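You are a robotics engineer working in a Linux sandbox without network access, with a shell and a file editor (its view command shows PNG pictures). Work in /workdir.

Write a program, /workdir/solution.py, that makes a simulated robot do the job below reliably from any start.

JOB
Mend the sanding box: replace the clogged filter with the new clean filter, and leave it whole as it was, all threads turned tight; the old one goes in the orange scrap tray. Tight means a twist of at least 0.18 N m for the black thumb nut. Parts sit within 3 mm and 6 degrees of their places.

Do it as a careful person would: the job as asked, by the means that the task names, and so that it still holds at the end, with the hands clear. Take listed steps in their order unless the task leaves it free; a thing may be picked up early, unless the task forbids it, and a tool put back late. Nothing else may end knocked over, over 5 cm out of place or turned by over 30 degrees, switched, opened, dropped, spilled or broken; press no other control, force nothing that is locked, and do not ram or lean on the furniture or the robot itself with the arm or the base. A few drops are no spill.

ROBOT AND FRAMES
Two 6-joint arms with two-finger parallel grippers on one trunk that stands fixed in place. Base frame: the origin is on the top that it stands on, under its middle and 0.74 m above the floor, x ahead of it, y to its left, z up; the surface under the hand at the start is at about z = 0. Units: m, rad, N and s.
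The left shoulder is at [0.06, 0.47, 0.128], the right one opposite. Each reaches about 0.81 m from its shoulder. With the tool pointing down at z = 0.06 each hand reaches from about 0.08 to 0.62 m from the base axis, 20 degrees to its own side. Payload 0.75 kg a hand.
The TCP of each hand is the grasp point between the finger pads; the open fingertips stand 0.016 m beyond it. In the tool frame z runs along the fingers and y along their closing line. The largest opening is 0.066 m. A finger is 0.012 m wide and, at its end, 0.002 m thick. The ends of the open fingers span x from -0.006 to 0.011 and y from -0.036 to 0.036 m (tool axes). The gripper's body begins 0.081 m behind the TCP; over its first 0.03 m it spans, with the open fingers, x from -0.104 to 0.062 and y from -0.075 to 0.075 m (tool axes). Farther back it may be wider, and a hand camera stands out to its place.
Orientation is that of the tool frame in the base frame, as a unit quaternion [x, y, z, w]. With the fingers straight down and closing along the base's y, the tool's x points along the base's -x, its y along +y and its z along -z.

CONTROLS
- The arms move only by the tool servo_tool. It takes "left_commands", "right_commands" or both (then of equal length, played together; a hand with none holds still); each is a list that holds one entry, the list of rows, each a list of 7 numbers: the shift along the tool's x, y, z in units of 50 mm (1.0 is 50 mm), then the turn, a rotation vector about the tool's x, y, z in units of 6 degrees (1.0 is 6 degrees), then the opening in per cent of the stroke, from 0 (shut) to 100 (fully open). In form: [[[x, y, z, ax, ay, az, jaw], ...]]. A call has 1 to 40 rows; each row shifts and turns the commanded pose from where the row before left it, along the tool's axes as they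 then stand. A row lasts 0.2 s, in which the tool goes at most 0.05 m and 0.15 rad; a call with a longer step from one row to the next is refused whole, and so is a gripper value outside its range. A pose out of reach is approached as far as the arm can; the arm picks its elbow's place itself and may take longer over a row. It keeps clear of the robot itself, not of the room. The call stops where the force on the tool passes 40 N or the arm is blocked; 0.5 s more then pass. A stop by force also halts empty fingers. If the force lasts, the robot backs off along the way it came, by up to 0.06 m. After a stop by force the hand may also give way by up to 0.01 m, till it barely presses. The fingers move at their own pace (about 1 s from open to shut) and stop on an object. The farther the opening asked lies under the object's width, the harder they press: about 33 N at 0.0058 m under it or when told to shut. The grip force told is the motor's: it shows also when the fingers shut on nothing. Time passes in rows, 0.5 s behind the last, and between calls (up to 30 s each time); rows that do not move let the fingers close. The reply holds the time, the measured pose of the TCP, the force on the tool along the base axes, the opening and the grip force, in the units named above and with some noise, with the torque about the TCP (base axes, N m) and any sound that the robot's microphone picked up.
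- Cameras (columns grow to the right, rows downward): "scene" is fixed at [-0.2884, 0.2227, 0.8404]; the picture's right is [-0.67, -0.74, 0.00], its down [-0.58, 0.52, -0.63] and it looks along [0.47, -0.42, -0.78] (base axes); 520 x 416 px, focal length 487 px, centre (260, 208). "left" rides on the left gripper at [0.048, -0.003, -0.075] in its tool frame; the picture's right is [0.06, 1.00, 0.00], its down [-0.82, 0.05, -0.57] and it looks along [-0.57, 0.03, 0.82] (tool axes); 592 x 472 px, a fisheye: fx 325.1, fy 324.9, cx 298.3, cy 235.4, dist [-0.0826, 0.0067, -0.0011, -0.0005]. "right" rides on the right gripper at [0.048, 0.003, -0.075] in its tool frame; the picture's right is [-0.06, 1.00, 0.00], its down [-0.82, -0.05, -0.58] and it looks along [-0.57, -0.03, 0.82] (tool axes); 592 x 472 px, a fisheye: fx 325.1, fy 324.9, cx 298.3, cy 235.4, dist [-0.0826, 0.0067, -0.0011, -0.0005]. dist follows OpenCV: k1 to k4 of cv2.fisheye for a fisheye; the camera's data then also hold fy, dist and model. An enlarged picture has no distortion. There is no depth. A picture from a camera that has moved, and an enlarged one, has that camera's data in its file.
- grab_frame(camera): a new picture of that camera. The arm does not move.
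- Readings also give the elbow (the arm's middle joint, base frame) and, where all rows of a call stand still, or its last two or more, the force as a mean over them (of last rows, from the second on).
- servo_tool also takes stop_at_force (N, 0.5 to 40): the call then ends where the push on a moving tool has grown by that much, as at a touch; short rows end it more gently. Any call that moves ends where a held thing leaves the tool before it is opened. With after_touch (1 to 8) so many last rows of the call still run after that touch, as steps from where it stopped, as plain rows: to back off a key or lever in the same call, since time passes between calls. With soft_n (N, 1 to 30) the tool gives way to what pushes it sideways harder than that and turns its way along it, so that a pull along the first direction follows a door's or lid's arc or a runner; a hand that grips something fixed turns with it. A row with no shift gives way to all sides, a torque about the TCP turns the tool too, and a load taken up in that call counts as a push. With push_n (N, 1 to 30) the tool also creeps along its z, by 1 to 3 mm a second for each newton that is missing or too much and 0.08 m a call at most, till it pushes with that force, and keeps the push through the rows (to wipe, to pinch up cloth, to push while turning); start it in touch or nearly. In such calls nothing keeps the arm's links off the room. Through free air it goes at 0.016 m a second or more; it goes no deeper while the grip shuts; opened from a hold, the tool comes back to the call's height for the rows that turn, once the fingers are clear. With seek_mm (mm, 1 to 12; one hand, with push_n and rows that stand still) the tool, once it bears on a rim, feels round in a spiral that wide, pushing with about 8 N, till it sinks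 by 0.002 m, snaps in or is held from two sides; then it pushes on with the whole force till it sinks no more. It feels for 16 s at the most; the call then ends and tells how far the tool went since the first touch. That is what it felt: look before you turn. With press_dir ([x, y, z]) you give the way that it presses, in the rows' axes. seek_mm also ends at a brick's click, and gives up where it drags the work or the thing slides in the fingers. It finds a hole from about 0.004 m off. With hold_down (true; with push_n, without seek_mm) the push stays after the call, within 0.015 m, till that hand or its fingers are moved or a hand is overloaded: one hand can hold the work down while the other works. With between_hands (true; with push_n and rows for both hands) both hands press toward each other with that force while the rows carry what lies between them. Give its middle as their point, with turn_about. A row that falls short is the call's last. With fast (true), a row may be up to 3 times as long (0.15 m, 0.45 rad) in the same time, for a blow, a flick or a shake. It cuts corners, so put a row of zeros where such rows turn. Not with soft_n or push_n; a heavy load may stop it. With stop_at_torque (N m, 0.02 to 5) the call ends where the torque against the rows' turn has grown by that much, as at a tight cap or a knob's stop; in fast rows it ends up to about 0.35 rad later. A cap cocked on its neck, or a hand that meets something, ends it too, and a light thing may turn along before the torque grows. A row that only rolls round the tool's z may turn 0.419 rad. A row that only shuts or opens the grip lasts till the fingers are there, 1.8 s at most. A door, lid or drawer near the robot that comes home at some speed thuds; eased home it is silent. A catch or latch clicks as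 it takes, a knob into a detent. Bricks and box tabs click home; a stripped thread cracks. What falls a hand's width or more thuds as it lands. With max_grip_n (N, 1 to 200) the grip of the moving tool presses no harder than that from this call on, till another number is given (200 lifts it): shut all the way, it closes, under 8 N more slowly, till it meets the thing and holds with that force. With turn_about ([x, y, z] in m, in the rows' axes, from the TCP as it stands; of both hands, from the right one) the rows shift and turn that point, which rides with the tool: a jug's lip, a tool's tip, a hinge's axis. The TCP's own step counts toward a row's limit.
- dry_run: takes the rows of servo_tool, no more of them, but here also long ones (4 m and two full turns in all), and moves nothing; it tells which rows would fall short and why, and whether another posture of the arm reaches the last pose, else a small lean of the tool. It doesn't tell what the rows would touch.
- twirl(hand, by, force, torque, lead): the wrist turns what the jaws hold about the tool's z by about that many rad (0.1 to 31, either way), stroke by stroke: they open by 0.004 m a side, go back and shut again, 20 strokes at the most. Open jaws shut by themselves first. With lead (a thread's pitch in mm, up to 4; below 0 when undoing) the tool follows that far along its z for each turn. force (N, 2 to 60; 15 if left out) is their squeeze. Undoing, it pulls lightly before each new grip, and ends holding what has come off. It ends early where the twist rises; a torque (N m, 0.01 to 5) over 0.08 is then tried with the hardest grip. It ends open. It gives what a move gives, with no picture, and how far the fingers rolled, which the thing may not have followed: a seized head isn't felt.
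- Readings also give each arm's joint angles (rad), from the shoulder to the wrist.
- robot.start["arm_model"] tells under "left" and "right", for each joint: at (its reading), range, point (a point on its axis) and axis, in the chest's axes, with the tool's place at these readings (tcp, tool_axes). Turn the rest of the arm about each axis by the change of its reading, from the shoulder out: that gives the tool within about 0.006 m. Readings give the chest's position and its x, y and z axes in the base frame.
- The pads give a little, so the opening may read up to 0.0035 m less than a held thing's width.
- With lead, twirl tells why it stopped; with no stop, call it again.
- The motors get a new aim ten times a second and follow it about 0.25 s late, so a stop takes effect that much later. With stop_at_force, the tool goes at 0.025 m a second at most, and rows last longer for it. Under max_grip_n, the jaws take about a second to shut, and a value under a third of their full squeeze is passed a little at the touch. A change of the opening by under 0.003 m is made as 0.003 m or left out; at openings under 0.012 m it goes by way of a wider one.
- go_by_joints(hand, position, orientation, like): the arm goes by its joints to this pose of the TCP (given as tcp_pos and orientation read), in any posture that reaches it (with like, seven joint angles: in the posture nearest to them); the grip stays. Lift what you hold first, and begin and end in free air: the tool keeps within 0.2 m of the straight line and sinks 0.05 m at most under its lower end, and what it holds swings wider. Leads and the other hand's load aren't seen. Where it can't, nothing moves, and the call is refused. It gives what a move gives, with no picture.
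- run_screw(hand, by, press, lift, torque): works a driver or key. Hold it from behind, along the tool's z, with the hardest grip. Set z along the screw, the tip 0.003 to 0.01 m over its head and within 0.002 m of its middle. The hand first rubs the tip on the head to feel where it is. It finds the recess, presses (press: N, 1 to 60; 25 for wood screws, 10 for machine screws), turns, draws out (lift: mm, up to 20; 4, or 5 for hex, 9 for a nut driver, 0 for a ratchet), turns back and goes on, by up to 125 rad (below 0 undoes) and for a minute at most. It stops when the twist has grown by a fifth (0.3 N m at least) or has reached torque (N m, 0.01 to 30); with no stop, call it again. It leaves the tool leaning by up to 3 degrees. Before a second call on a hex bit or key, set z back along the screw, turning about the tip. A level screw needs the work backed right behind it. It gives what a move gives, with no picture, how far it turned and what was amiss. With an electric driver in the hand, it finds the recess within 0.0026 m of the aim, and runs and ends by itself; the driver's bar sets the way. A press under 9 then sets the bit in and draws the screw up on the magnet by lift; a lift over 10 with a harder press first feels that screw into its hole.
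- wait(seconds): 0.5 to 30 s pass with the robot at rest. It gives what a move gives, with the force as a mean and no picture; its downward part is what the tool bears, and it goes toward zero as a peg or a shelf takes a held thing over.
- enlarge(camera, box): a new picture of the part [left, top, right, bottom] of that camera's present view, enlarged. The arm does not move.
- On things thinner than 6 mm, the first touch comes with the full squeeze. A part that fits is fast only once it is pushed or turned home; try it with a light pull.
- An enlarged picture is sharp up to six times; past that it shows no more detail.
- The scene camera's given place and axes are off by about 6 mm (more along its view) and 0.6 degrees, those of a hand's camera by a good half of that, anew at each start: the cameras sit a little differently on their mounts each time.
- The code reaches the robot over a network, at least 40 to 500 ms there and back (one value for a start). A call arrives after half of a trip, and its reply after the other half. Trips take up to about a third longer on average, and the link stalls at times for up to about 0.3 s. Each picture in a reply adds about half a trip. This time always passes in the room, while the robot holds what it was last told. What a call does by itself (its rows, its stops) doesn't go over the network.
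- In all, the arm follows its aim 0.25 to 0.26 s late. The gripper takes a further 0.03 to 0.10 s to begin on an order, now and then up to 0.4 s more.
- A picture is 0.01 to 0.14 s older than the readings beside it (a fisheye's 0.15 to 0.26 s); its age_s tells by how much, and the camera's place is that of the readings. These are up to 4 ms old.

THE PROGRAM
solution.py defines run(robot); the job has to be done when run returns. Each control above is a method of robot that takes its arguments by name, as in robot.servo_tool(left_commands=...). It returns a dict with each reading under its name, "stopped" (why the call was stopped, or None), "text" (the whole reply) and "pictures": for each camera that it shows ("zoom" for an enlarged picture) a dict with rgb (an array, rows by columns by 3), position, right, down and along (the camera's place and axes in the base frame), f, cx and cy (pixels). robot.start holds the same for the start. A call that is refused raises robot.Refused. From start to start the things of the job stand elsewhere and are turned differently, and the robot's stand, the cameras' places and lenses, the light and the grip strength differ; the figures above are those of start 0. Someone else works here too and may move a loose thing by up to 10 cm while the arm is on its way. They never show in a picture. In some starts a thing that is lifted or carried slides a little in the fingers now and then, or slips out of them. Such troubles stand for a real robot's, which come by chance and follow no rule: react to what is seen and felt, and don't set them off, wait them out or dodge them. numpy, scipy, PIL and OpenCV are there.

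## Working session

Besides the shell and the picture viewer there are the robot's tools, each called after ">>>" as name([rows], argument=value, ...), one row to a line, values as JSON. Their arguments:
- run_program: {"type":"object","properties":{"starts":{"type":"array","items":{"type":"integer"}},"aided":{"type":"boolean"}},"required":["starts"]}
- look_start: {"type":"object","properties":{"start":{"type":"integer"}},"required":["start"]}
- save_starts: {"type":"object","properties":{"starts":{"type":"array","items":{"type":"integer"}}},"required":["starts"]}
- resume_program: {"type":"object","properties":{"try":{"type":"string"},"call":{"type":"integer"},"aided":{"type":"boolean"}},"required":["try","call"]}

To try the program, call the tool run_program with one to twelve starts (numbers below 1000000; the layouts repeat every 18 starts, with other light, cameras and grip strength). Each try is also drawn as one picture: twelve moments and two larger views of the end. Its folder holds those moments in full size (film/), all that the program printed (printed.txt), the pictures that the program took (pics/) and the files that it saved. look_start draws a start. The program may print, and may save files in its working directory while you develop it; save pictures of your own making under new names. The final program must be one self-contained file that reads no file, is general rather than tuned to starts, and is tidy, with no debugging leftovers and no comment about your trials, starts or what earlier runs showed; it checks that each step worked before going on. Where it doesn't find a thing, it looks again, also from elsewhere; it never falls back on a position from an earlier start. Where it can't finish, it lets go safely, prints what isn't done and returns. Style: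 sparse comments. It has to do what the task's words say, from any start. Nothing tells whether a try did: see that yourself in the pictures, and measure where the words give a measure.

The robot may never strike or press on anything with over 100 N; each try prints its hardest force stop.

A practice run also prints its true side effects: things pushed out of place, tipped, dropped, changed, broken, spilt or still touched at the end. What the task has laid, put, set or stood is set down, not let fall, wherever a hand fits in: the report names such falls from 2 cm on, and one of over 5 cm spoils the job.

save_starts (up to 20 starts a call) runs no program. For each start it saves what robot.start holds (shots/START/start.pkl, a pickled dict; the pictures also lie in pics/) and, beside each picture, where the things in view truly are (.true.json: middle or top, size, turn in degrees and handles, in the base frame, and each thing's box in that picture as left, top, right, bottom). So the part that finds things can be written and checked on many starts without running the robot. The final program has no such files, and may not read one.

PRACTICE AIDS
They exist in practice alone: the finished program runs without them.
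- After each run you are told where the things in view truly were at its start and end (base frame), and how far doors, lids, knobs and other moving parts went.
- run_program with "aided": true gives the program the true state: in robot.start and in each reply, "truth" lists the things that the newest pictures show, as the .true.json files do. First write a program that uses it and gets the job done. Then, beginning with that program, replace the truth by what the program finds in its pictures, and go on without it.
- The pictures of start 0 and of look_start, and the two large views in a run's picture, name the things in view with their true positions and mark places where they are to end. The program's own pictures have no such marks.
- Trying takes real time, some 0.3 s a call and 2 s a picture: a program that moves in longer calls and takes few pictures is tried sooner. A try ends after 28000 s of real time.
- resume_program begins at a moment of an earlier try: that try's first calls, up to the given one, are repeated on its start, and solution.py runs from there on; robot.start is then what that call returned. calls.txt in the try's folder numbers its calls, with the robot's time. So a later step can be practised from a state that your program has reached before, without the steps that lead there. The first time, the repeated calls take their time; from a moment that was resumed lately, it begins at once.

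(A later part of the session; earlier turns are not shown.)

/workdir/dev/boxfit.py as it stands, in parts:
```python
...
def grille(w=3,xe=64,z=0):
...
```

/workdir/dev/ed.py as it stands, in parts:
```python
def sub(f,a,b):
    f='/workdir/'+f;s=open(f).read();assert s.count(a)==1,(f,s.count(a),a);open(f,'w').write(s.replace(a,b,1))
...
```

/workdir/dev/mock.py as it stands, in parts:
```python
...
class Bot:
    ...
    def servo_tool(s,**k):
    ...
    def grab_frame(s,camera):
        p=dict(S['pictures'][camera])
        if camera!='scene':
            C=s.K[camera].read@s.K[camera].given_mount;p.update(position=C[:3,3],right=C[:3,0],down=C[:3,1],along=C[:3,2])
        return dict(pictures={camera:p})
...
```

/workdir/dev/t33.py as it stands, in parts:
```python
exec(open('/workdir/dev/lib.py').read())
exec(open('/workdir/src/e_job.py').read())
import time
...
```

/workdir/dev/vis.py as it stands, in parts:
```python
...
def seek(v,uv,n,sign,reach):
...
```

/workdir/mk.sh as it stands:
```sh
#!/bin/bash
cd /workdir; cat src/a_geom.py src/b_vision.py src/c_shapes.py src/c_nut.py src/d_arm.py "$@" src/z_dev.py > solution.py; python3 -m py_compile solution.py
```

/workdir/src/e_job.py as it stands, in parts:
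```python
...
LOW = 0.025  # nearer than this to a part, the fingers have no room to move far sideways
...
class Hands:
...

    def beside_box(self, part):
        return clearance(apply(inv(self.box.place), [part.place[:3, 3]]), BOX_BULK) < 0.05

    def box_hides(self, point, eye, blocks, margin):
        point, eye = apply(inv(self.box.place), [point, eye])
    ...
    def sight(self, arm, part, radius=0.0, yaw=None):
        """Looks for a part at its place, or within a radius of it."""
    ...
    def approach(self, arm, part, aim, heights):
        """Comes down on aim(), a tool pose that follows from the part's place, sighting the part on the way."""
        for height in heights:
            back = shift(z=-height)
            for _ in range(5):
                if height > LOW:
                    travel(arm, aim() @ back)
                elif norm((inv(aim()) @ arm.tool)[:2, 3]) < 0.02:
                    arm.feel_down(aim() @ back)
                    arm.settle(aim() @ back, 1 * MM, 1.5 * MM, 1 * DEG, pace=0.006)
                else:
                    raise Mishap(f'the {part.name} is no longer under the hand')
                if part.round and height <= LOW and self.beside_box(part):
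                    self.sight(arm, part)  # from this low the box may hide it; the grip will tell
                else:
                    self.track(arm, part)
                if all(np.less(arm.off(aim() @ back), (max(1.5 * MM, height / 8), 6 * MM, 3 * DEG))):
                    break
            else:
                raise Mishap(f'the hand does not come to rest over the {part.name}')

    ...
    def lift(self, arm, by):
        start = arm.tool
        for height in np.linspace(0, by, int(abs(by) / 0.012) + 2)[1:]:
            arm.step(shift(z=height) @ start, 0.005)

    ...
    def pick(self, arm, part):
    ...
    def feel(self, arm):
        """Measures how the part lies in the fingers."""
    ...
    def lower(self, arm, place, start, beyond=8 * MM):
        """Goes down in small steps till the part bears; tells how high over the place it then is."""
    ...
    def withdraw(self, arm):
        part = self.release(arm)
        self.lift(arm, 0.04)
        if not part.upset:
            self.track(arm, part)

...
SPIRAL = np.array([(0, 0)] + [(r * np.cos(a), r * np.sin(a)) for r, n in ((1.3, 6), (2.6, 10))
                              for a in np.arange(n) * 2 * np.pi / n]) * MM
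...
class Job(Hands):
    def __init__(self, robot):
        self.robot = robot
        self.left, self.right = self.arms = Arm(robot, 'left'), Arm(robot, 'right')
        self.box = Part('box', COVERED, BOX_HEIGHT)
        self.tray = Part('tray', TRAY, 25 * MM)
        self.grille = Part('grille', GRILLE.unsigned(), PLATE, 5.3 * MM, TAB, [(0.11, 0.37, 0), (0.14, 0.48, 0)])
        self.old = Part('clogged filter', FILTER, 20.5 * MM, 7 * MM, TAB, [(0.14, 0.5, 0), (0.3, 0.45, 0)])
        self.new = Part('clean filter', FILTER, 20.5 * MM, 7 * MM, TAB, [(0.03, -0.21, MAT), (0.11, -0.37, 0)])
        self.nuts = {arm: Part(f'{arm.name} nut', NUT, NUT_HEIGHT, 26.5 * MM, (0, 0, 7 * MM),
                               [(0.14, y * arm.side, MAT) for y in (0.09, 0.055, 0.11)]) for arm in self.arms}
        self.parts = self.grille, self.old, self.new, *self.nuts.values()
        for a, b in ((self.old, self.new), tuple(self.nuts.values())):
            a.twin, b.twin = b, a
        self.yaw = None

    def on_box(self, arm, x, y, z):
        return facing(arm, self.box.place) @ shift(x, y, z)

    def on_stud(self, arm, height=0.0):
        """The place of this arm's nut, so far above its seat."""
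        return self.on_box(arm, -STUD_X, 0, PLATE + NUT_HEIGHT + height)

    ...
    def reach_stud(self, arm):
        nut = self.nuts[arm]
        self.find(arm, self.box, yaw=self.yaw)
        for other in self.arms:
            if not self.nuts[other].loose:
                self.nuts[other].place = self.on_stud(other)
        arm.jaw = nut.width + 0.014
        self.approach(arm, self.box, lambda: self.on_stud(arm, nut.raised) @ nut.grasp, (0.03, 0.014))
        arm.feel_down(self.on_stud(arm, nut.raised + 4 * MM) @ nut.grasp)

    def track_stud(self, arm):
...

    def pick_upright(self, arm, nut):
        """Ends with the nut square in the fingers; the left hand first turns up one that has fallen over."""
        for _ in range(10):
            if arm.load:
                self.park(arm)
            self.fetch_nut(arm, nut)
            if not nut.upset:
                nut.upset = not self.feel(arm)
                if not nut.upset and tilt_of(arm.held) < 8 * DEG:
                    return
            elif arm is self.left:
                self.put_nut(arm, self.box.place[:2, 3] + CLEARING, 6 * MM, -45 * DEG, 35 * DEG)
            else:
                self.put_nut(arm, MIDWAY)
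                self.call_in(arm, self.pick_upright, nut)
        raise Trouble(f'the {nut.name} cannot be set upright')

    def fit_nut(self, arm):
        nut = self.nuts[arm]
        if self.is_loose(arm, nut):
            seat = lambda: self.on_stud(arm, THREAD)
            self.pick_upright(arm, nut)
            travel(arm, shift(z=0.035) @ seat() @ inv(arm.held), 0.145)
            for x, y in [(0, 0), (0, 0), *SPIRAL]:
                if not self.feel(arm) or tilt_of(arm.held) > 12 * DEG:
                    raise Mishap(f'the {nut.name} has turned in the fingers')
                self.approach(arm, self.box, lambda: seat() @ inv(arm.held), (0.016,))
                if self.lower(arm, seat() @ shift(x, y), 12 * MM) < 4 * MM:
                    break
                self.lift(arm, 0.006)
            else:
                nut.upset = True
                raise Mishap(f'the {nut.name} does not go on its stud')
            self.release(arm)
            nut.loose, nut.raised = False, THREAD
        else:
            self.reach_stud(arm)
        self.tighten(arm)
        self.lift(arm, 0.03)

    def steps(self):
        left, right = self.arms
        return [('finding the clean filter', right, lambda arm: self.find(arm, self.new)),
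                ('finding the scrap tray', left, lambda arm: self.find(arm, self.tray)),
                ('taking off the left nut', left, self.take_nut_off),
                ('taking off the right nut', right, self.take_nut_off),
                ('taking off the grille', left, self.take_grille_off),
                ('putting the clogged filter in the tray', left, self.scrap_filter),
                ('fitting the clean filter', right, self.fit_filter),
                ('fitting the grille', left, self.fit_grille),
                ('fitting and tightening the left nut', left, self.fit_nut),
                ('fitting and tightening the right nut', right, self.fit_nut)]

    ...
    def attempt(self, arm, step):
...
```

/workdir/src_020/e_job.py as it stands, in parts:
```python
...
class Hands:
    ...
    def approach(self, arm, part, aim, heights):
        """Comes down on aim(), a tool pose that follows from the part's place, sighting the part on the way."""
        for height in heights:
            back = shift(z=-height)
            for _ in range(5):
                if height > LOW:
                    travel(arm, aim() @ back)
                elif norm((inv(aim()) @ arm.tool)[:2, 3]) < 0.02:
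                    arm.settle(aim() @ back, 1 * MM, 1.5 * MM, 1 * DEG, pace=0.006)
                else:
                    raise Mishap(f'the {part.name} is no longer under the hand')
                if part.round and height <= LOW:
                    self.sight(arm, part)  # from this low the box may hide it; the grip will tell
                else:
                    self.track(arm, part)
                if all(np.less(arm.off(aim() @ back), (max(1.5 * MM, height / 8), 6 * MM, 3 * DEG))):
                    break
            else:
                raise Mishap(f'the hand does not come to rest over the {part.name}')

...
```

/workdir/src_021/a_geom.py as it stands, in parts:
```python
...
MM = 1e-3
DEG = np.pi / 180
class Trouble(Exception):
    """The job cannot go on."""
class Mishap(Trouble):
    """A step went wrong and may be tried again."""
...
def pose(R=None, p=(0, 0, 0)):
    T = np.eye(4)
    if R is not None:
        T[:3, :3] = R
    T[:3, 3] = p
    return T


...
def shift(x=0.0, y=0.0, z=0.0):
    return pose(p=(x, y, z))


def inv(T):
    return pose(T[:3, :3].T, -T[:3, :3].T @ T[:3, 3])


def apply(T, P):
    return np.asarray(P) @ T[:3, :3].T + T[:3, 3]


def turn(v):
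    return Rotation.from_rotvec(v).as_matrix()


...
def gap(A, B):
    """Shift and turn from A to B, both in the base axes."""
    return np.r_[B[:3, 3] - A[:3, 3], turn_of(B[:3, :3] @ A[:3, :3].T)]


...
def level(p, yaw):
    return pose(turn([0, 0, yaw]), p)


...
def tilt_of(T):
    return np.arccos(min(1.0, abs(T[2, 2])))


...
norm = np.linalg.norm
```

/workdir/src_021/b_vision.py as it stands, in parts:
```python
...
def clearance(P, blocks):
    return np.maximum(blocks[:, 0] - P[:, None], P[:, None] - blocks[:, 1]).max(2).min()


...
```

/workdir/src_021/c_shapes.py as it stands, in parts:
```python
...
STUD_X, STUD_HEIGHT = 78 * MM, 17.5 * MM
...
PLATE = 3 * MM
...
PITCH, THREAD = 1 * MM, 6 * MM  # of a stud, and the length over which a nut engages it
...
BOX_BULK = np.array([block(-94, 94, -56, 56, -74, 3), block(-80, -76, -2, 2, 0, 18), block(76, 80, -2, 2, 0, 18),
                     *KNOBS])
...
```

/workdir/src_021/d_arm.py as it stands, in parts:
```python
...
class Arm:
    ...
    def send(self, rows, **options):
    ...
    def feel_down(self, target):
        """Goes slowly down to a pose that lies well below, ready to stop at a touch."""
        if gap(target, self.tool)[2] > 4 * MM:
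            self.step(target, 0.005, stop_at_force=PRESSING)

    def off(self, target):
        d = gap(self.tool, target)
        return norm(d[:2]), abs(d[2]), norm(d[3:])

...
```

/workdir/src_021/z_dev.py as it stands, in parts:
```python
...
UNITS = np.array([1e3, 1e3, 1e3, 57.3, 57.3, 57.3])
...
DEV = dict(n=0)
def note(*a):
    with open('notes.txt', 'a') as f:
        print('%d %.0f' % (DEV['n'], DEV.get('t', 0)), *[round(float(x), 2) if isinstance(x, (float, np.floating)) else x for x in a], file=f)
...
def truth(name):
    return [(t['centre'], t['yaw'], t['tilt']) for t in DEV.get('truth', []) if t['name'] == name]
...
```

```bash
cd /workdir && cat dev/ed.py && cat src/y_drop.py src/y_nuts.py && python3 - <<'E'
import sys; sys.path.insert(0,'dev')
from ed import sub
f='src/e_job.py'
sub(f,'''    def beside_box(self, part):
        return clearance(apply(inv(self.box.place), [part.place[:3, 3]]), BOX_BULK) < 0.05

''','')
sub(f,'''                if part.round and height <= LOW and self.beside_box(part):
                    self.sight(arm, part)  # from this low the box may hide it; the grip will tell
''','''                if part.round and height <= LOW:
                    self.sight(arm, part)  # from this low it may be hard to make out; the grip will tell
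''')
sub(f,'''            for x, y in [(0, 0), (0, 0), *SPIRAL]:
''','''            for x, y in [(0, 0), *SPIRAL[:7]]:
''')
sub(f,'''                if self.lower(arm, seat() @ shift(x, y), 12 * MM) < 4 * MM:
                    break
''','''                self.check_grille(arm)
                if self.lower(arm, seat() @ shift(x, y), 12 * MM) > 4 * MM:
                    arm.seek()
                off = gap(seat(), arm.tool @ arm.held)
                note('seated', off * UNITS, arm.force, truth('black thumb nut'))  #dev
                if off[2] < 4 * MM and norm(off[:2]) < 5 * MM:
                    break
''')
sub(f,'''    def pick_upright(self, arm, nut):''','''    def check_grille(self, arm):
        """A grille that has left its seat shows as a lean that the hand didn't have at this stud before."""
        if arm is self.left and norm(arm.error[3:5] - self.leans[arm]) > 3 * DEG:
            arm.error[3:5] = self.leans[arm]
            raise Trouble('the grille does not lie flat')

    def pick_upright(self, arm, nut):''')
sub(f,'''        arm.feel_down(self.on_stud(arm, nut.raised + 4 * MM) @ nut.grasp)
''','''        self.leans.setdefault(arm, arm.error[3:5].copy())
        arm.feel_down(self.on_stud(arm, nut.raised + 4 * MM) @ nut.grasp)
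''')
sub(f,'''        self.yaw = None

''','''        self.yaw, self.leans = None, {}

''')
sub(f,'''    def steps(self):''','''    def fit_first_nut(self, arm):
        """As long as no nut holds it, the grille can leave its seat; it is then taken off and put on anew."""
        for _ in range(2):
            try:
                return self.attempt(arm, self.fit_nut)
            except Trouble as trouble:
                note('RESEAT', trouble)  #dev
                print(f'Seating the grille anew: {trouble}.')
            for step in (self.back_off, self.take_nut_off, self.take_grille_off, self.fit_grille):
                self.attempt(arm, step)
        self.attempt(arm, self.fit_nut)

    def steps(self):''')
sub(f,"('fitting and tightening the left nut', left, self.fit_nut)","('fitting and tightening the left nut', left, self.fit_first_nut)")
f='src/d_arm.py'
sub(f,'''    def off(self, target):''','''    def seek(self):
        """Feels round for the hole or the pin that the part in the fingers has just missed."""
        self.send([[0] * 6] * 2, push_n=6, seek_mm=3)
        self.lead = np.zeros(6)

    def off(self, target):''')
E
cat > src/y_askew.py <<'E'

_fit_grille = Job.fit_grille
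def fit_grille_askew(self, arm):
    _fit_grille(self, arm)
    if not DEV.get('askew'):
        DEV['askew'] = 1
        note('HOOK askew')
        seat = self.on_box(arm, 0, 0, PLATE)
        self.pick(arm, self.grille)
        edge = shift(-STUD_X, 0, -PLATE)
        to = seat @ edge @ shift(z=2 * MM) @ level((0, 0, 0), 1.7 * DEG) @ pose(turn([0, -6.6 * DEG, 0])) @ inv(edge)
        self.feel(arm)
        self.lower(arm, to, 12 * MM)
        self.withdraw(arm)
        note('HOOK done', truth('slatted grille'))
        self.grille.place = seat
Job.fit_grille = fit_grille_askew
E
./mk.sh src/e_job.py && python3 dev/mock.py | tail -3; ./mk.sh src/e_job.py src/y_askew.py
```

```text
def sub(f,a,b):
    f='/workdir/'+f;s=open(f).read();assert s.count(a)==1,(f,s.count(a),a);open(f,'w').write(s.replace(a,b,1))
def between(f,a,b,new):
    f='/workdir/'+f;s=open(f).read();i=s.index(a);j=s.index(b,i+1) if b else len(s);open(f,'w').write(s[:i]+new+s[j:])

DROPS = dict(rng=None, n={}, p=dict(nut=0.5, grille=0.6, filter=0.7))
_send = Arm.send
def send(self, rows, **o):
    if DROPS['rng'] is None:
        DROPS['rng'] = np.random.default_rng(int(self.robot.start['pictures']['scene']['rgb'].sum()) + SEED)
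    rng = DROPS['rng']
    if self.load and not o and sum(norm(r[:2]) for r in rows) * 0.05 > 0.08:
        key = (self.load.name, DEV.get('step'))
        if DROPS["n"].get(key, 0) < 1 and rng.random() < DROPS['p'][self.load.name.split()[-1]]:
            DROPS['n'][key] = DROPS['n'].get(key, 0) + 1
            k = int(rng.integers(0, len(rows)))
            wide = float(100 * (self.load.width + 0.02) / STROKE)
            full = [[*map(float, r), 0.0] for r in rows[:k]] + [[*map(float, r), wide] for r in rows[k:k + 2]]
            self.take(self.robot.servo_tool(**{self.name + '_commands': [full]}))
            note('DROP', self.load.name, self.tool[:3, 3] * 1e3)
            self.jaw = 0
            return _send(self, [[0] * 6])
    return _send(self, rows, **o)
Arm.send = send
SEED = 0

DROPS['p'].update(nut=0.8); SEED = 1
_steps = Job.steps
Job.steps = lambda self: [s for s in _steps(self) if 'nut' in s[0] or 'finding the scrap' in s[0]]
The left nut is tight: the wrist reads 0.40 N m.
The right nut is tight: the wrist reads 0.40 N m.
The sanding box is mended.
```

>>> run_program(starts=[43,44,45,46,47,48], aided=true)

```text
start 43: the program ran to its end; ended at 1332 s after 965 calls; force stops 0; side effects: none; picture: runs/028_start43/film.png
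truly, at the start (base frame, m): clean filter middle [0.083, -0.286, 0.03], turned -15.0 degrees; slatted grille middle [0.16, -0.045, 0.095], turned -90.0 degrees; black thumb nut middle [0.16, 0.033, 0.094], turned -90.0 degrees; black thumb nut middle [0.16, -0.123, 0.094], turned -90.0 degrees; clogged filter middle [0.16, -0.045, 0.062], turned -90.0 degrees; scrap tray top [0.185, 0.155, 0.014], turned -90.0 degrees; folded blue t-shirt middle [0.31, 0.653, 0.031], turned -89.0 degrees; sanding box leaflet middle [0.518, -0.08, 0.133], turned -81.0 degrees; folded blue t-shirt middle [0.313, 0.657, 0.01], turned -91.0 degrees; sanding box middle [0.175, -0.045, 0.056], turned -90.0 degrees; repair board middle [0.21, -0.045, 0.005], turned -90.0 degrees; orange scrap tray middle [0.185, 0.155, 0.023], turned -90.0 degrees
truly, at the end (base frame, m): clean filter middle [0.161, -0.044, 0.062], turned -90.0 degrees; slatted grille middle [0.16, -0.045, 0.094], turned -90.0 degrees; black thumb nut middle [0.16, 0.033, 0.094], turned -160.0 degrees; black thumb nut middle [0.16, -0.123, 0.094], turned -157.0 degrees; clogged filter middle [0.181, 0.152, 0.034], turned 0.0 degrees; scrap tray top [0.185, 0.155, 0.014], turned -90.0 degrees; orange scrap tray middle [0.185, 0.155, 0.023], turned -90.0 degrees; sanding box middle [0.175, -0.045, 0.056], turned -90.0 degrees; repair board middle [0.21, -0.045, 0.005], turned -90.0 degrees; folded blue t-shirt middle [0.31, 0.653, 0.031], turned -89.0 degrees; sanding box leaflet middle [0.518, -0.08, 0.133], turned -81.0 degrees; folded blue t-shirt middle [0.313, 0.657, 0.01], turned -91.0 degrees
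Seating the grille anew: the grille does not lie flat.
Trying again: the grille slipped out of the fingers.
The left nut is tight: the wrist reads 0.33 N m.
The right nut is tight: the wrist reads 0.33 N m.
The sanding box is mended.

start 44: the program ran to its end; ended at 1464 s after 957 calls; force stops 0; side effects: none; picture: runs/028_start44/film.png
truly, at the start (base frame, m): clean filter middle [0.138, -0.323, 0.03], turned -50.0 degrees; slatted grille middle [0.16, -0.045, 0.095], turned -90.0 degrees; black thumb nut middle [0.16, 0.033, 0.094], turned -90.0 degrees; black thumb nut middle [0.16, -0.123, 0.094], turned -90.0 degrees; clogged filter middle [0.16, -0.045, 0.062], turned -90.0 degrees; scrap tray top [0.185, 0.155, 0.014], turned -90.0 degrees; folded blue t-shirt middle [0.31, 0.653, 0.031], turned -89.0 degrees; folded blue t-shirt middle [0.313, 0.657, 0.01], turned -91.0 degrees; sanding box middle [0.175, -0.045, 0.056], turned -90.0 degrees; repair board middle [0.21, -0.045, 0.005], turned -90.0 degrees; sanding box leaflet middle [0.491, 0.037, 0.133], turned -91.0 degrees
truly, at the end (base frame, m): clean filter middle [0.161, -0.045, 0.062], turned -90.0 degrees; slatted grille middle [0.161, -0.046, 0.094], turned -90.0 degrees; black thumb nut middle [0.161, 0.032, 0.094], turned -169.0 degrees; black thumb nut middle [0.161, -0.124, 0.094], turned -172.0 degrees; clogged filter middle [0.186, 0.154, 0.034], turned -1.0 degrees; scrap tray top [0.185, 0.155, 0.014], turned -90.0 degrees; orange scrap tray middle [0.185, 0.155, 0.023], turned -90.0 degrees; sanding box middle [0.176, -0.046, 0.056], turned -90.0 degrees; repair board middle [0.21, -0.045, 0.005], turned -90.0 degrees; folded blue t-shirt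 middle [0.31, 0.653, 0.031], turned -89.0 degrees; folded blue t-shirt middle [0.313, 0.657, 0.01], turned -91.0 degrees; sanding box leaflet middle [0.491, 0.037, 0.133], turned -91.0 degrees
Seating the grille anew: the grille does not lie flat.
The left nut is tight: the wrist reads 0.36 N m.
The right nut is tight: the wrist reads 0.35 N m.
The sanding box is mended.

start 45: the program ran to its end; ended at 1687 s after 986 calls; force stops 0; side effects: none; picture: runs/028_start45/film.png
truly, at the start (base frame, m): clean filter middle [0.114, -0.312, 0.03], turned -40.0 degrees; slatted grille middle [0.16, -0.045, 0.095], turned -90.0 degrees; black thumb nut middle [0.16, 0.033, 0.094], turned -90.0 degrees; black thumb nut middle [0.16, -0.123, 0.094], turned -90.0 degrees; clogged filter middle [0.16, -0.045, 0.062], turned -90.0 degrees; scrap tray top [0.185, 0.155, 0.014], turned -90.0 degrees; sanding box middle [0.175, -0.045, 0.056], turned -90.0 degrees; repair board middle [0.21, -0.045, 0.005], turned -90.0 degrees; sanding box leaflet middle [0.526, -0.003, 0.133], turned -99.0 degrees; orange scrap tray middle [0.185, 0.155, 0.023], turned -90.0 degrees
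truly, at the end (base frame, m): clean filter middle [0.161, -0.045, 0.062], turned -91.0 degrees; slatted grille middle [0.161, -0.046, 0.094], turned -91.0 degrees; black thumb nut middle [0.161, 0.032, 0.094], turned -157.0 degrees; black thumb nut middle [0.159, -0.124, 0.094], turned -159.0 degrees; clogged filter middle [0.185, 0.155, 0.034], turned 0.0 degrees; scrap tray top [0.185, 0.155, 0.014], turned -90.0 degrees; orange scrap tray middle [0.185, 0.155, 0.023], turned -90.0 degrees; sanding box middle [0.175, -0.046, 0.056], turned -91.0 degrees; repair board middle [0.21, -0.045, 0.005], turned -90.0 degrees; folded blue t-shirt middle [0.31, 0.653, 0.031], turned -89.0 degrees; folded blue t-shirt middle [0.313, 0.657, 0.01], turned -91.0 degrees
Seating the grille anew: the grille does not lie flat.
The left nut is tight: the wrist reads 0.37 N m.
The right nut is tight: the wrist reads 0.31 N m.
The sanding box is mended.

start 46: the program ran to its end; ended at 1491 s after 949 calls; force stops 0; side effects: none; picture: runs/028_start46/film.png
truly, at the start (base frame, m): clean filter middle [0.184, -0.269, 0.03], turned -145.0 degrees; slatted grille middle [0.16, -0.045, 0.095], turned -90.0 degrees; black thumb nut middle [0.16, 0.033, 0.094], turned -90.0 degrees; black thumb nut middle [0.16, -0.123, 0.094], turned -90.0 degrees; clogged filter middle [0.16, -0.045, 0.062], turned -90.0 degrees; scrap tray top [0.185, 0.155, 0.014], turned -90.0 degrees; sanding box leaflet middle [0.508, 0.012, 0.133], turned -99.0 degrees; sanding box middle [0.175, -0.045, 0.056], turned -90.0 degrees; orange scrap tray middle [0.185, 0.155, 0.023], turned -90.0 degrees; repair board middle [0.21, -0.045, 0.005], turned -90.0 degrees
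truly, at the end (base frame, m): clean filter middle [0.161, -0.045, 0.062], turned -90.0 degrees; slatted grille middle [0.161, -0.046, 0.094], turned -90.0 degrees; black thumb nut middle [0.161, 0.032, 0.094], turned -160.0 degrees; black thumb nut middle [0.161, -0.124, 0.094], turned -166.0 degrees; clogged filter middle [0.184, 0.153, 0.034], turned 0.0 degrees; scrap tray top [0.186, 0.154, 0.014], turned -90.0 degrees; orange scrap tray middle [0.186, 0.154, 0.023], turned -90.0 degrees; sanding box middle [0.176, -0.046, 0.056], turned -90.0 degrees; repair board middle [0.211, -0.045, 0.005], turned -90.0 degrees; sanding box leaflet middle [0.508, 0.012, 0.133], turned -99.0 degrees
Seating the grille anew: the grille does not lie flat.
The left nut is tight: the wrist reads 0.38 N m.
The right nut is tight: the wrist reads 0.32 N m.
The sanding box is mended.

start 47: the program ran to its end; ended at 1349 s after 1006 calls; force stops 0; side effects: none; picture: runs/028_start47/film.png
truly, at the start (base frame, m): clean filter middle [0.126, -0.231, 0.03], turned 24.0 degrees; slatted grille middle [0.16, -0.045, 0.095], turned -90.0 degrees; black thumb nut middle [0.16, 0.033, 0.094], turned -90.0 degrees; black thumb nut middle [0.16, -0.123, 0.094], turned -90.0 degrees; clogged filter middle [0.16, -0.045, 0.062], turned -90.0 degrees; scrap tray top [0.185, 0.155, 0.014], turned -90.0 degrees; sanding box middle [0.175, -0.045, 0.056], turned -90.0 degrees; sanding box leaflet middle [0.496, -0.017, 0.133], turned -92.0 degrees; repair board middle [0.21, -0.045, 0.005], turned -90.0 degrees; orange scrap tray middle [0.185, 0.155, 0.023], turned -90.0 degrees
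truly, at the end (base frame, m): clean filter middle [0.161, -0.045, 0.062], turned 90.0 degrees; slatted grille middle [0.16, -0.044, 0.094], turned -90.0 degrees; black thumb nut middle [0.16, 0.034, 0.094], turned -160.0 degrees; black thumb nut middle [0.16, -0.122, 0.094], turned -157.0 degrees; clogged filter middle [0.187, 0.157, 0.034], turned 0.0 degrees; scrap tray top [0.185, 0.156, 0.014], turned -90.0 degrees; orange scrap tray middle [0.185, 0.156, 0.023], turned -90.0 degrees; sanding box middle [0.175, -0.044, 0.056], turned -90.0 degrees; repair board middle [0.21, -0.044, 0.005], turned -90.0 degrees; sanding box leaflet middle [0.496, -0.017, 0.133], turned -92.0 degrees
Trying again: lost sight of the grille.
Seating the grille anew: the grille does not lie flat.
The left nut is tight: the wrist reads 0.35 N m.
The right nut is tight: the wrist reads 0.39 N m.
The sanding box is mended.

start 48: the program ran to its end; ended at 1464 s after 975 calls; force stops 0; side effects: none; picture: runs/028_start48/film.png
truly, at the start (base frame, m): clean filter middle [0.081, -0.206, 0.03], turned 166.0 degrees; slatted grille middle [0.16, -0.045, 0.095], turned -90.0 degrees; black thumb nut middle [0.16, 0.033, 0.094], turned -90.0 degrees; black thumb nut middle [0.16, -0.123, 0.094], turned -90.0 degrees; clogged filter middle [0.16, -0.045, 0.062], turned -90.0 degrees; scrap tray top [0.185, 0.155, 0.014], turned -90.0 degrees; sanding box middle [0.175, -0.045, 0.056], turned -90.0 degrees; repair board middle [0.21, -0.045, 0.005], turned -90.0 degrees; sanding box leaflet middle [0.499, -0.078, 0.133], turned -97.0 degrees; orange scrap tray middle [0.185, 0.155, 0.023], turned -90.0 degrees
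truly, at the end (base frame, m): clean filter middle [0.16, -0.043, 0.062], turned 90.0 degrees; slatted grille middle [0.16, -0.043, 0.094], turned -90.0 degrees; black thumb nut middle [0.16, 0.034, 0.094], turned -177.0 degrees; black thumb nut middle [0.16, -0.122, 0.094], turned -157.0 degrees; clogged filter middle [0.183, 0.156, 0.034], turned 0.0 degrees; scrap tray top [0.186, 0.156, 0.014], turned -90.0 degrees; orange scrap tray middle [0.186, 0.156, 0.023], turned -90.0 degrees; sanding box middle [0.175, -0.044, 0.056], turned -90.0 degrees; repair board middle [0.21, -0.044, 0.005], turned -90.0 degrees; sanding box leaflet middle [0.499, -0.078, 0.133], turned -97.0 degrees
Seating the grille anew: the grille does not lie flat.
The left nut is tight: the wrist reads 0.34 N m.
The right nut is tight: the wrist reads 0.41 N m.
The sanding box is mended.
```

```bash
cd /workdir/runs && for d in 028_start*; do echo "== $d"; grep -E "lowered (left|right) nut|seated|stopped|HOOK done|RESEAT|MISHAP|===== fitting and" $d/notes.txt | awk '/HOOK done/{on=1} on' | grep -v "stopped in row .* twist\|torque" | sed -e 's/\[(\[.*//' | cut -c1-170; done
```

```text
== 028_start43
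511 676 HOOK done 
511 676 ===== fitting and tightening the left nut
547 712 RESEAT the grille does not lie flat
571 742 l lowered left nut [ 0.05  0.15 -4.72  0.02  0.09 -0.14] aim -8.0 [-1.1  2.1  6.6] 
598 781 left stopped stopped in row 6 (left hand): the held thing left the tool; the commanded pose is now the measured one
598 781 MISHAP the grille slipped out of the fingers
751 984 l lowered left nut [ 0.01 -0.01  1.46 -0.17 -0.07  0.04] aim 0.0 [-1.1  0.6 10.1] 
752 985 seated [ 0.02 -0.03  1.46 -0.18 -0.07 -0.04] [-1.1  0.   3.3] 
842 1139 ===== fitting and tightening the right nut
880 1183 r lowered right nut [-0.91  0.63 -0.27 -0.07 -0.04 -0.12] aim 0.0 [1.8 1.1 8.9] 
881 1184 seated [-0.91  0.62 -0.27 -0.07 -0.04 -0.12] [-0.2 -2.6  0.1] 
== 028_start44
510 748 HOOK done 
510 748 ===== fitting and tightening the left nut
544 792 RESEAT the grille does not lie flat
567 822 l lowered left nut [ 1.58 -2.18 -0.86 -0.79 -0.59  0.22] aim -6.5 [ 1.5 -1.4 10.4] 
745 1071 l lowered left nut [ 0.28  1.08  7.74  0.14 -0.07  0.12] aim 6.0 [ 0.7 -0.5 11.6] 
747 1081 left stopped stopped in row 2 (left hand): it sank and bears again, or is held from two sides; the commanded pose is now the measured one
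747 1081 seated [-1.24  2.01  0.63 -0.44 -1.13  0.34] [-0.5  1.8  0.4] 
832 1246 ===== fitting and tightening the right nut
870 1298 r lowered right nut [ 0.05  0.84  1.16  0.37 -0.   -0.01] aim 0.0 [ 0.1  0.1 12.2] 
871 1299 seated [ 0.05  0.88  1.07  0.37 -0.   -0.01] [ 1.   0.2 12.4] 
== 028_start45
524 863 HOOK done 
524 863 ===== fitting and tightening the left nut
556 910 RESEAT the grille does not lie flat
579 945 l lowered left nut [-0.33  0.19 -4.72  0.3   0.01  0.26] aim -6.5 [-2.9  4.1 13.8] 
728 1187 l lowered left nut [ 0.88 -1.12  7.97 -0.27 -0.13  0.06] aim 7.5 [ 0.7 -0.8  8.5] 
730 1197 seated [-6.31  1.58  7.89 -1.   -0.24 -0.5 ] [-1.2 -3.8  6.1] 
748 1222 l lowered left nut [ 0.78 -0.18  7.82 -0.13 -0.15 -0.09] aim 6.0 [-0.5  0.6 11. ] 
750 1230 seated [-6.21  3.02  7.85 -0.94 -0.35 -0.65] [-1.3 -3.9  6.2] 
772 1260 l lowered left nut [-0.59  1.23 -0.04  0.4   0.2   0.1 ] aim -1.5 [-0.7  1.3 12.8] 
773 1261 seated [-0.7  -0.04 -0.05  0.32  0.11 -0.06] [ 0.  -2.8  2.7] 
864 1448 ===== fitting and tightening the right nut
895 1497 r lowered right nut [ 0.55  0.29  7.68  0.3  -0.18  0.1 ] aim 7.5 [-1.5 -1.5  6.7] 
897 1504 right stopped stopped in row 2 (right hand): it sank and bears again, or is held from two sides; the commanded pose is now the measured one
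897 1504 seated [-0.35  1.33 -0.39  1.19 -0.11  0.27] [-0.4 -0.6  2. ] 
== 028_start46
507 765 HOOK done 
507 765 ===== fitting and tightening the left nut
539 806 RESEAT the grille does not lie flat
571 848 l lowered left nut [ 0.4  -0.54 -3.24  0.06 -0.06  0.07] aim -6.5 [-0.8  1.2  7.1] 
729 1083 l lowered left nut [-0.45  0.26  0.02  0.25  0.02 -0.18] aim -1.5 [ 0.3  1.6 11.8] 
730 1084 seated [-0.45  0.28  0.02  0.25  0.02 -0.02] [-0.2  1.   6.5] 
817 1261 ===== fitting and tightening the right nut
860 1321 r lowered right nut [-0.4   0.36 -0.21  0.11 -0.05 -0.  ] aim -1.5 [-1.1 -0.2 15.8] 
861 1322 seated [-0.39  0.37 -0.21  0.11 -0.05 -0.  ] [ 0.1 -1.5  2.6] 
== 028_start47
542 701 HOOK done 
542 701 ===== fitting and tightening the left nut
578 740 RESEAT the grille does not lie flat
604 774 l lowered left nut [ 0.92 -2.05 -2.67 -0.39 -0.28  0.04] aim -8.0 [-0.2  0.   6.4] 
774 985 l lowered left nut [ 0.47 -0.85  0.26 -0.15 -0.13 -0.19] aim -4.5 [-0.5  0.9 13.6] 
775 985 seated [ 0.49 -0.87  0.26 -0.15 -0.13 -0.19] [ 0.4  2.6 -0.9] 
860 1133 ===== fitting and tightening the right nut
912 1192 r lowered right nut [-0.17  0.61 -1.3   0.42 -0.05 -0.26] aim -3.0 [-0.1  0.7  6.8] 
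913 1192 seated [-0.16  0.64 -1.29  0.42 -0.05 -0.26] [-0.4  2.2  0.3] 
== 028_start48
505 734 HOOK done 
505 734 ===== fitting and tightening the left nut
545 782 RESEAT the grille does not lie flat
565 808 l lowered left nut [ 0.57 -0.22 -0.01 -0.02 -0.19 -0.29] aim -2.0 [ 0.4  0.4 11. ] 
745 1056 l lowered left nut [ 0.83 -1.52  9.26 -0.36 -0.09 -0.48] aim 6.0 [ 0.4 -2.  12.3] 
747 1064 left stopped stopped in row 2 (left hand): it sank and bears again, or is held from two sides; the commanded pose is now the measured one
747 1064 seated [-0.45 -0.59  1.34 -1.17 -0.07 -0.81] [0.  0.5 8.3] 
845 1241 ===== fitting and tightening the right nut
880 1288 r lowered right nut [-0.34  0.56  7.65  0.23 -0.08 -0.06] aim 6.0 [-0.5  0.2  8. ] 
882 1294 right stopped stopped in row 2 (right hand): it sank and bears again, or is held from two sides; the commanded pose is now the measured one
882 1294 seated [ 0.33 -1.   -0.46  1.05 -0.55 -0.11] [ 1.2 -0.1 -2.4] 
```

```bash
cd /workdir && grep -E "^(72[0-9]|73[0-3]|74[5-9]|75[0-2]) " runs/028_start45/trace.txt | cut -c1-220; grep -E "^(72[0-9]|73[0-5]|74[5-9]|75[0-4]) " runs/028_start45/notes.txt | cut -c1-260; cat > solution.py <<'E'
import numpy as np
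np.set_printoptions(precision=4, suppress=True)
def nuts(robot, cam):
    r = robot.grab_frame(camera=cam)
    print([(t['name'], t['centre'], t['tilt']) for t in r.get('truth', []) if 'nut' in t['name'] or t['name'] == 'sanding box'])
def run(robot):
    h = 'left'
    print(robot.start[h + '_tcp_pos'], robot.start[h + '_wrist_force'], robot.start['clock'])
    nuts(robot, h)
    r = robot.servo_tool(**{h + '_commands': [[[0, 0, 0, 0, 0, 0, 0]] * 2]}, push_n=6, seek_mm=3)
    print('\n'.join(l for l in r['text'].splitlines() if not l.startswith(('right', 'chest'))))
    nuts(robot, h)
E
```

```text
720 1177.3 l step [164.4  38.6 124. ] miss [-0.78 -0.49 -0.12 -0.08 -0.01  0.07] lead [-2. 17. -7.  2. -2. -2.] F [-1.9  4.  -0.6] op 26.2
722 1179.8 l step [166.1  40.  123.8] miss [ 0.05 -0.22 -0.51  0.28  0.02  0.12] lead [ -2. -21.  10.  -2.   2.  -5.] F [ 1.  -3.3 -0.9] op 26.2
724 1181.7 l step [166.   41.  118.7] miss [ 0.28  0.78 -1.63  0.13 -0.04 -0.1 ] lead [ -1. -17.   7.   4.  -2.  -2.] F [ 2.3 -4.5 -0.8] op 26.2
725 1183.0 l step [165.4  40.  121.1] miss [-0.32 -0.22  0.77 -0.12  0.19 -0.1 ] lead [  0. -11.  -7.   2.   2.   5.] F [-0.7  0.  -1.8] op 26.2
726 1184.9 l step [167.   40.2 118.9] miss [ 1.28 -0.02  0.07 -0.27 -0.3  -0.01] lead [ 3. 20.  2.  1.  5.  3.] F [-0.1 -1.3  2.2] op 26.2
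727 1186.2 l step [167.1  38.9 118.3] miss [ 1.38 -1.32  0.97 -0.19 -0.21  0.06] lead [ 3. 15. -0.  5.  2.  1.] F [0.1 0.9 1.6] op 26.2
728 1187.3 l step [166.6  39.1 116.3] miss [ 0.88 -1.12  0.47 -0.27 -0.13  0.06] lead [ 2. 11.  9.  3.  1.  1.] F [ 0.7 -0.8  8.5] op 26.2
729 1188.4 l step [166.6  39.  116.3] miss [-0.   -0.1  -0.   -0.   -0.   -0.16] lead [ 1. 11.  5.  2.  1.  4.] F [-0.7  2.2  2.7] op 26.2
731 1198.9 l step [163.   45.9 118. ] miss [ 3.6   4.   -4.2   1.05  0.28  0.48] lead [  6. -21.  -7.   1.   2.   1.] F [-0.1  0.5 -1.6] op 26.2
733 1201.1 l step [168.   42.3 122.5] miss [ 2.26  1.06 -1.86  0.32  0.12 -0.02] lead [ -2. -17.  -7.   2.  -2.  -2.] F [-0.7 -0.7 -2. ] op 26.2
745 1216.9 l step [166.9  41.2 119. ] miss [ 1.28  0.12  0.22  0.36 -0.29 -0.08] lead [  1.  14.  12.   4. -10.   2.] F [-0.4  1.9  0.1] op 26.2
746 1218.6 l step [166.1  41.4 116.9] miss [ 0.48  0.32 -0.38  0.28 -0.38 -0.  ] lead [ -1. -19.   8.  10.  -5.  -3.] F [ 0.8 -2.8 -0.2] op 26.2
747 1219.7 l step [166.3  40.7 117. ] miss [ 0.68 -0.38  1.22  0.04 -0.3  -0.08] lead [ -3. -12.  11.   8.  -6.  -3.] F [ 1.1 -3.5  0.3] op 26.2
748 1221.5 l step [166.4  40.9 116.1] miss [ 0.78 -0.18  1.82 -0.13 -0.15 -0.09] lead [-1. 19.  9.  4. -5. -0.] F [-0.5  0.6 11. ] op 26.2
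749 1222.6 l step [166.4  40.8 116.1] miss [-0.   -0.1  -0.    0.09 -0.24  0.01] lead [-3. 11.  5.  6. -2. -3.] F [-0.7 -0.3  3.3] op 26.2
751 1232.2 l step [162.1  48.4 118.5] miss [ 2.7   4.2  -3.6   1.13  0.2   0.24] lead [  6. -21.  -7.   2.   2.   2.] F [-0.2  1.4 -2. ] op 26.2
721 1177 l sees box 0.63 322 [166.24 -39.04  78.55] 90.28 tilt 0.12 err [-1.93  0.26  3.  ]
723 1180 l sees box 0.63 334 [165.83 -39.2   78.66] 90.26 tilt 0.06 err [-1.97  0.37  3.  ]
728 1187 l lowered left nut [ 0.88 -1.12  7.97 -0.27 -0.13  0.06] aim 7.5 [ 0.7 -0.8  8.5] [([0.162, 0.031, 0.109], -143.0, 0), ([0.297, -0.136, 0.018], -142.0, 0)]
730 1197 seated [-6.31  1.58  7.89 -1.   -0.24 -0.5 ] [-1.2 -3.8  6.1] [([0.155, 0.034, 0.109], -142.0, 1), ([0.297, -0.136, 0.018], -142.0, 0)]
732 1199 l feels left nut 0.75 74 [ 2.01 -0.12  1.23  0.26  1.07  0.  ]
748 1222 l lowered left nut [ 0.78 -0.18  7.82 -0.13 -0.15 -0.09] aim 6.0 [-0.5  0.6 11. ] [([0.162, 0.033, 0.109], -141.0, 1), ([0.297, -0.136, 0.018], -142.0, 0)]
750 1230 seated [-6.21  3.02  7.85 -0.94 -0.35 -0.65] [-1.3 -3.9  6.2] [([0.155, 0.036, 0.108], -141.0, 0), ([0.297, -0.136, 0.018], -142.0, 0)]
752 1232 l feels left nut 0.78 73 [ 1.91 -0.1   1.5   0.23  1.78  0.  ]
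```

>>> resume_program(try="028_start45", call=729, aided=true)

```text
start 45: the program ran to its end; ended at 1196 s after 3 calls; force stops 0; side effects: sander nut is still touched; picture: runs/029_start45/film.png
truly, at the start (base frame, m): clean filter middle [0.114, -0.312, 0.03], turned -40.0 degrees; slatted grille middle [0.16, -0.045, 0.095], turned -90.0 degrees; black thumb nut middle [0.16, 0.033, 0.094], turned -90.0 degrees; black thumb nut middle [0.16, -0.123, 0.094], turned -90.0 degrees; clogged filter middle [0.16, -0.045, 0.062], turned -90.0 degrees; scrap tray top [0.185, 0.155, 0.014], turned -90.0 degrees; sanding box middle [0.175, -0.045, 0.056], turned -90.0 degrees; repair board middle [0.21, -0.045, 0.005], turned -90.0 degrees; sanding box leaflet middle [0.526, -0.003, 0.133], turned -99.0 degrees; orange scrap tray middle [0.185, 0.155, 0.023], turned -90.0 degrees
truly, at the end (base frame, m): clean filter middle [0.16, -0.045, 0.062], turned -90.0 degrees; slatted grille middle [0.16, -0.046, 0.095], turned -90.0 degrees; black thumb nut middle [0.16, 0.032, 0.1], turned -140.0 degrees; black thumb nut middle [0.297, -0.136, 0.018], turned -142.0 degrees; clogged filter middle [0.184, 0.155, 0.034], turned 0.0 degrees; scrap tray top [0.185, 0.155, 0.014], turned -90.0 degrees; sanding box middle [0.175, -0.046, 0.056], turned -90.0 degrees; repair board middle [0.21, -0.045, 0.005], turned -90.0 degrees; orange scrap tray middle [0.185, 0.155, 0.023], turned -90.0 degrees; sanding box leaflet middle [0.526, -0.003, 0.133], turned -99.0 degrees
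[0.1665, 0.039, 0.1165] [-0.3, 1.5, 1.9] 1188.4
[('black thumb nut', [0.162, 0.031, 0.109], 0), ('black thumb nut', [0.297, -0.136, 0.018], 0), ('sanding box', [0.175, -0.046, 0.056], 0)]
clock: 1195.7
left_tcp_pos: [0.1647, 0.041, 0.1084]
left_orientation: [0.724, 0.69, 0.01, -0.003]
left_wrist_force: [-1.2, 1.3, -2.3]
left_mean force: [0.67, -2.51, 7.31]
left_moment: [-0.06, -0.08, -0.01]
left_opening: 0.0262
left_finger_force: 33.0
left_joint angles: [1.339, 0.342, 0.0, 1.508, -0.016, 1.309, -0.278]
left_elbow: [0.0959, 0.3179, 0.3909]
left joints allow a turn about the tool's z of: [2.793, -3.316]
the left tool went since the first touch: [-0.002, 0.002, -0.0081]
stopped in row 2 (left hand): it sank and bears again, or is held from two sides; the commanded pose is now the measured one
[('black thumb nut', [0.16, 0.032, 0.1], 0), ('black thumb nut', [0.297, -0.136, 0.018], 0), ('sanding box', [0.175, -0.046, 0.056], 0)]
```

```bash
cd /workdir && cat > src/y_seek.py <<'E'

_steps = Job.steps
Job.steps = lambda self: [s for s in _steps(self) if 'nut' in s[0] or 'finding the scrap' in s[0]]
_check = Job.check_grille
def check_grille(self, arm):
    if DEV.get('done' + arm.name): return
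    DEV['done' + arm.name] = 1
    rng = np.random.default_rng(DEV['n'])
    seat = lambda: self.on_stud(arm, THREAD)
    for k in range(20):
        a = rng.uniform(0, 6.28); r = rng.uniform(1.0, 2.0) * MM
        mm, n = [(2, 4), (3, 4), (2, 10), (1.2, 6), (3, 10)][k % 5]
        if self.lower(arm, seat() @ shift(r * np.cos(a), r * np.sin(a)), 12 * MM) > 4 * MM:
            before = gap(seat(), arm.tool @ arm.held); t = DEV['t']
            arm.send([[0] * 6] * 2, push_n=n, seek_mm=mm); arm.lead = np.zeros(6)
            off = gap(seat(), arm.tool @ arm.held)
            note('TRIAL', arm.name, mm, n, int(off[2] < 4 * MM), before[:2] * 1e3, off[:3] * 1e3, DEV['t'] - t, arm.reply['stopped'], [l for l in arm.reply['text'].splitlines() if 'went' in l or 'seek' in l or 'felt' in l], truth('sanding box'))
        self.lift(arm, 0.016 - gap(seat(), arm.tool @ arm.held)[2])
        if not self.feel(arm) or tilt_of(arm.held) > 12 * DEG:
            raise Mishap('turned')
        self.approach(arm, self.box, lambda: seat() @ inv(arm.held), (0.016,))
Job.check_grille = check_grille
E
./mk.sh src/e_job.py src/y_seek.py
```

```text
(no output)
```

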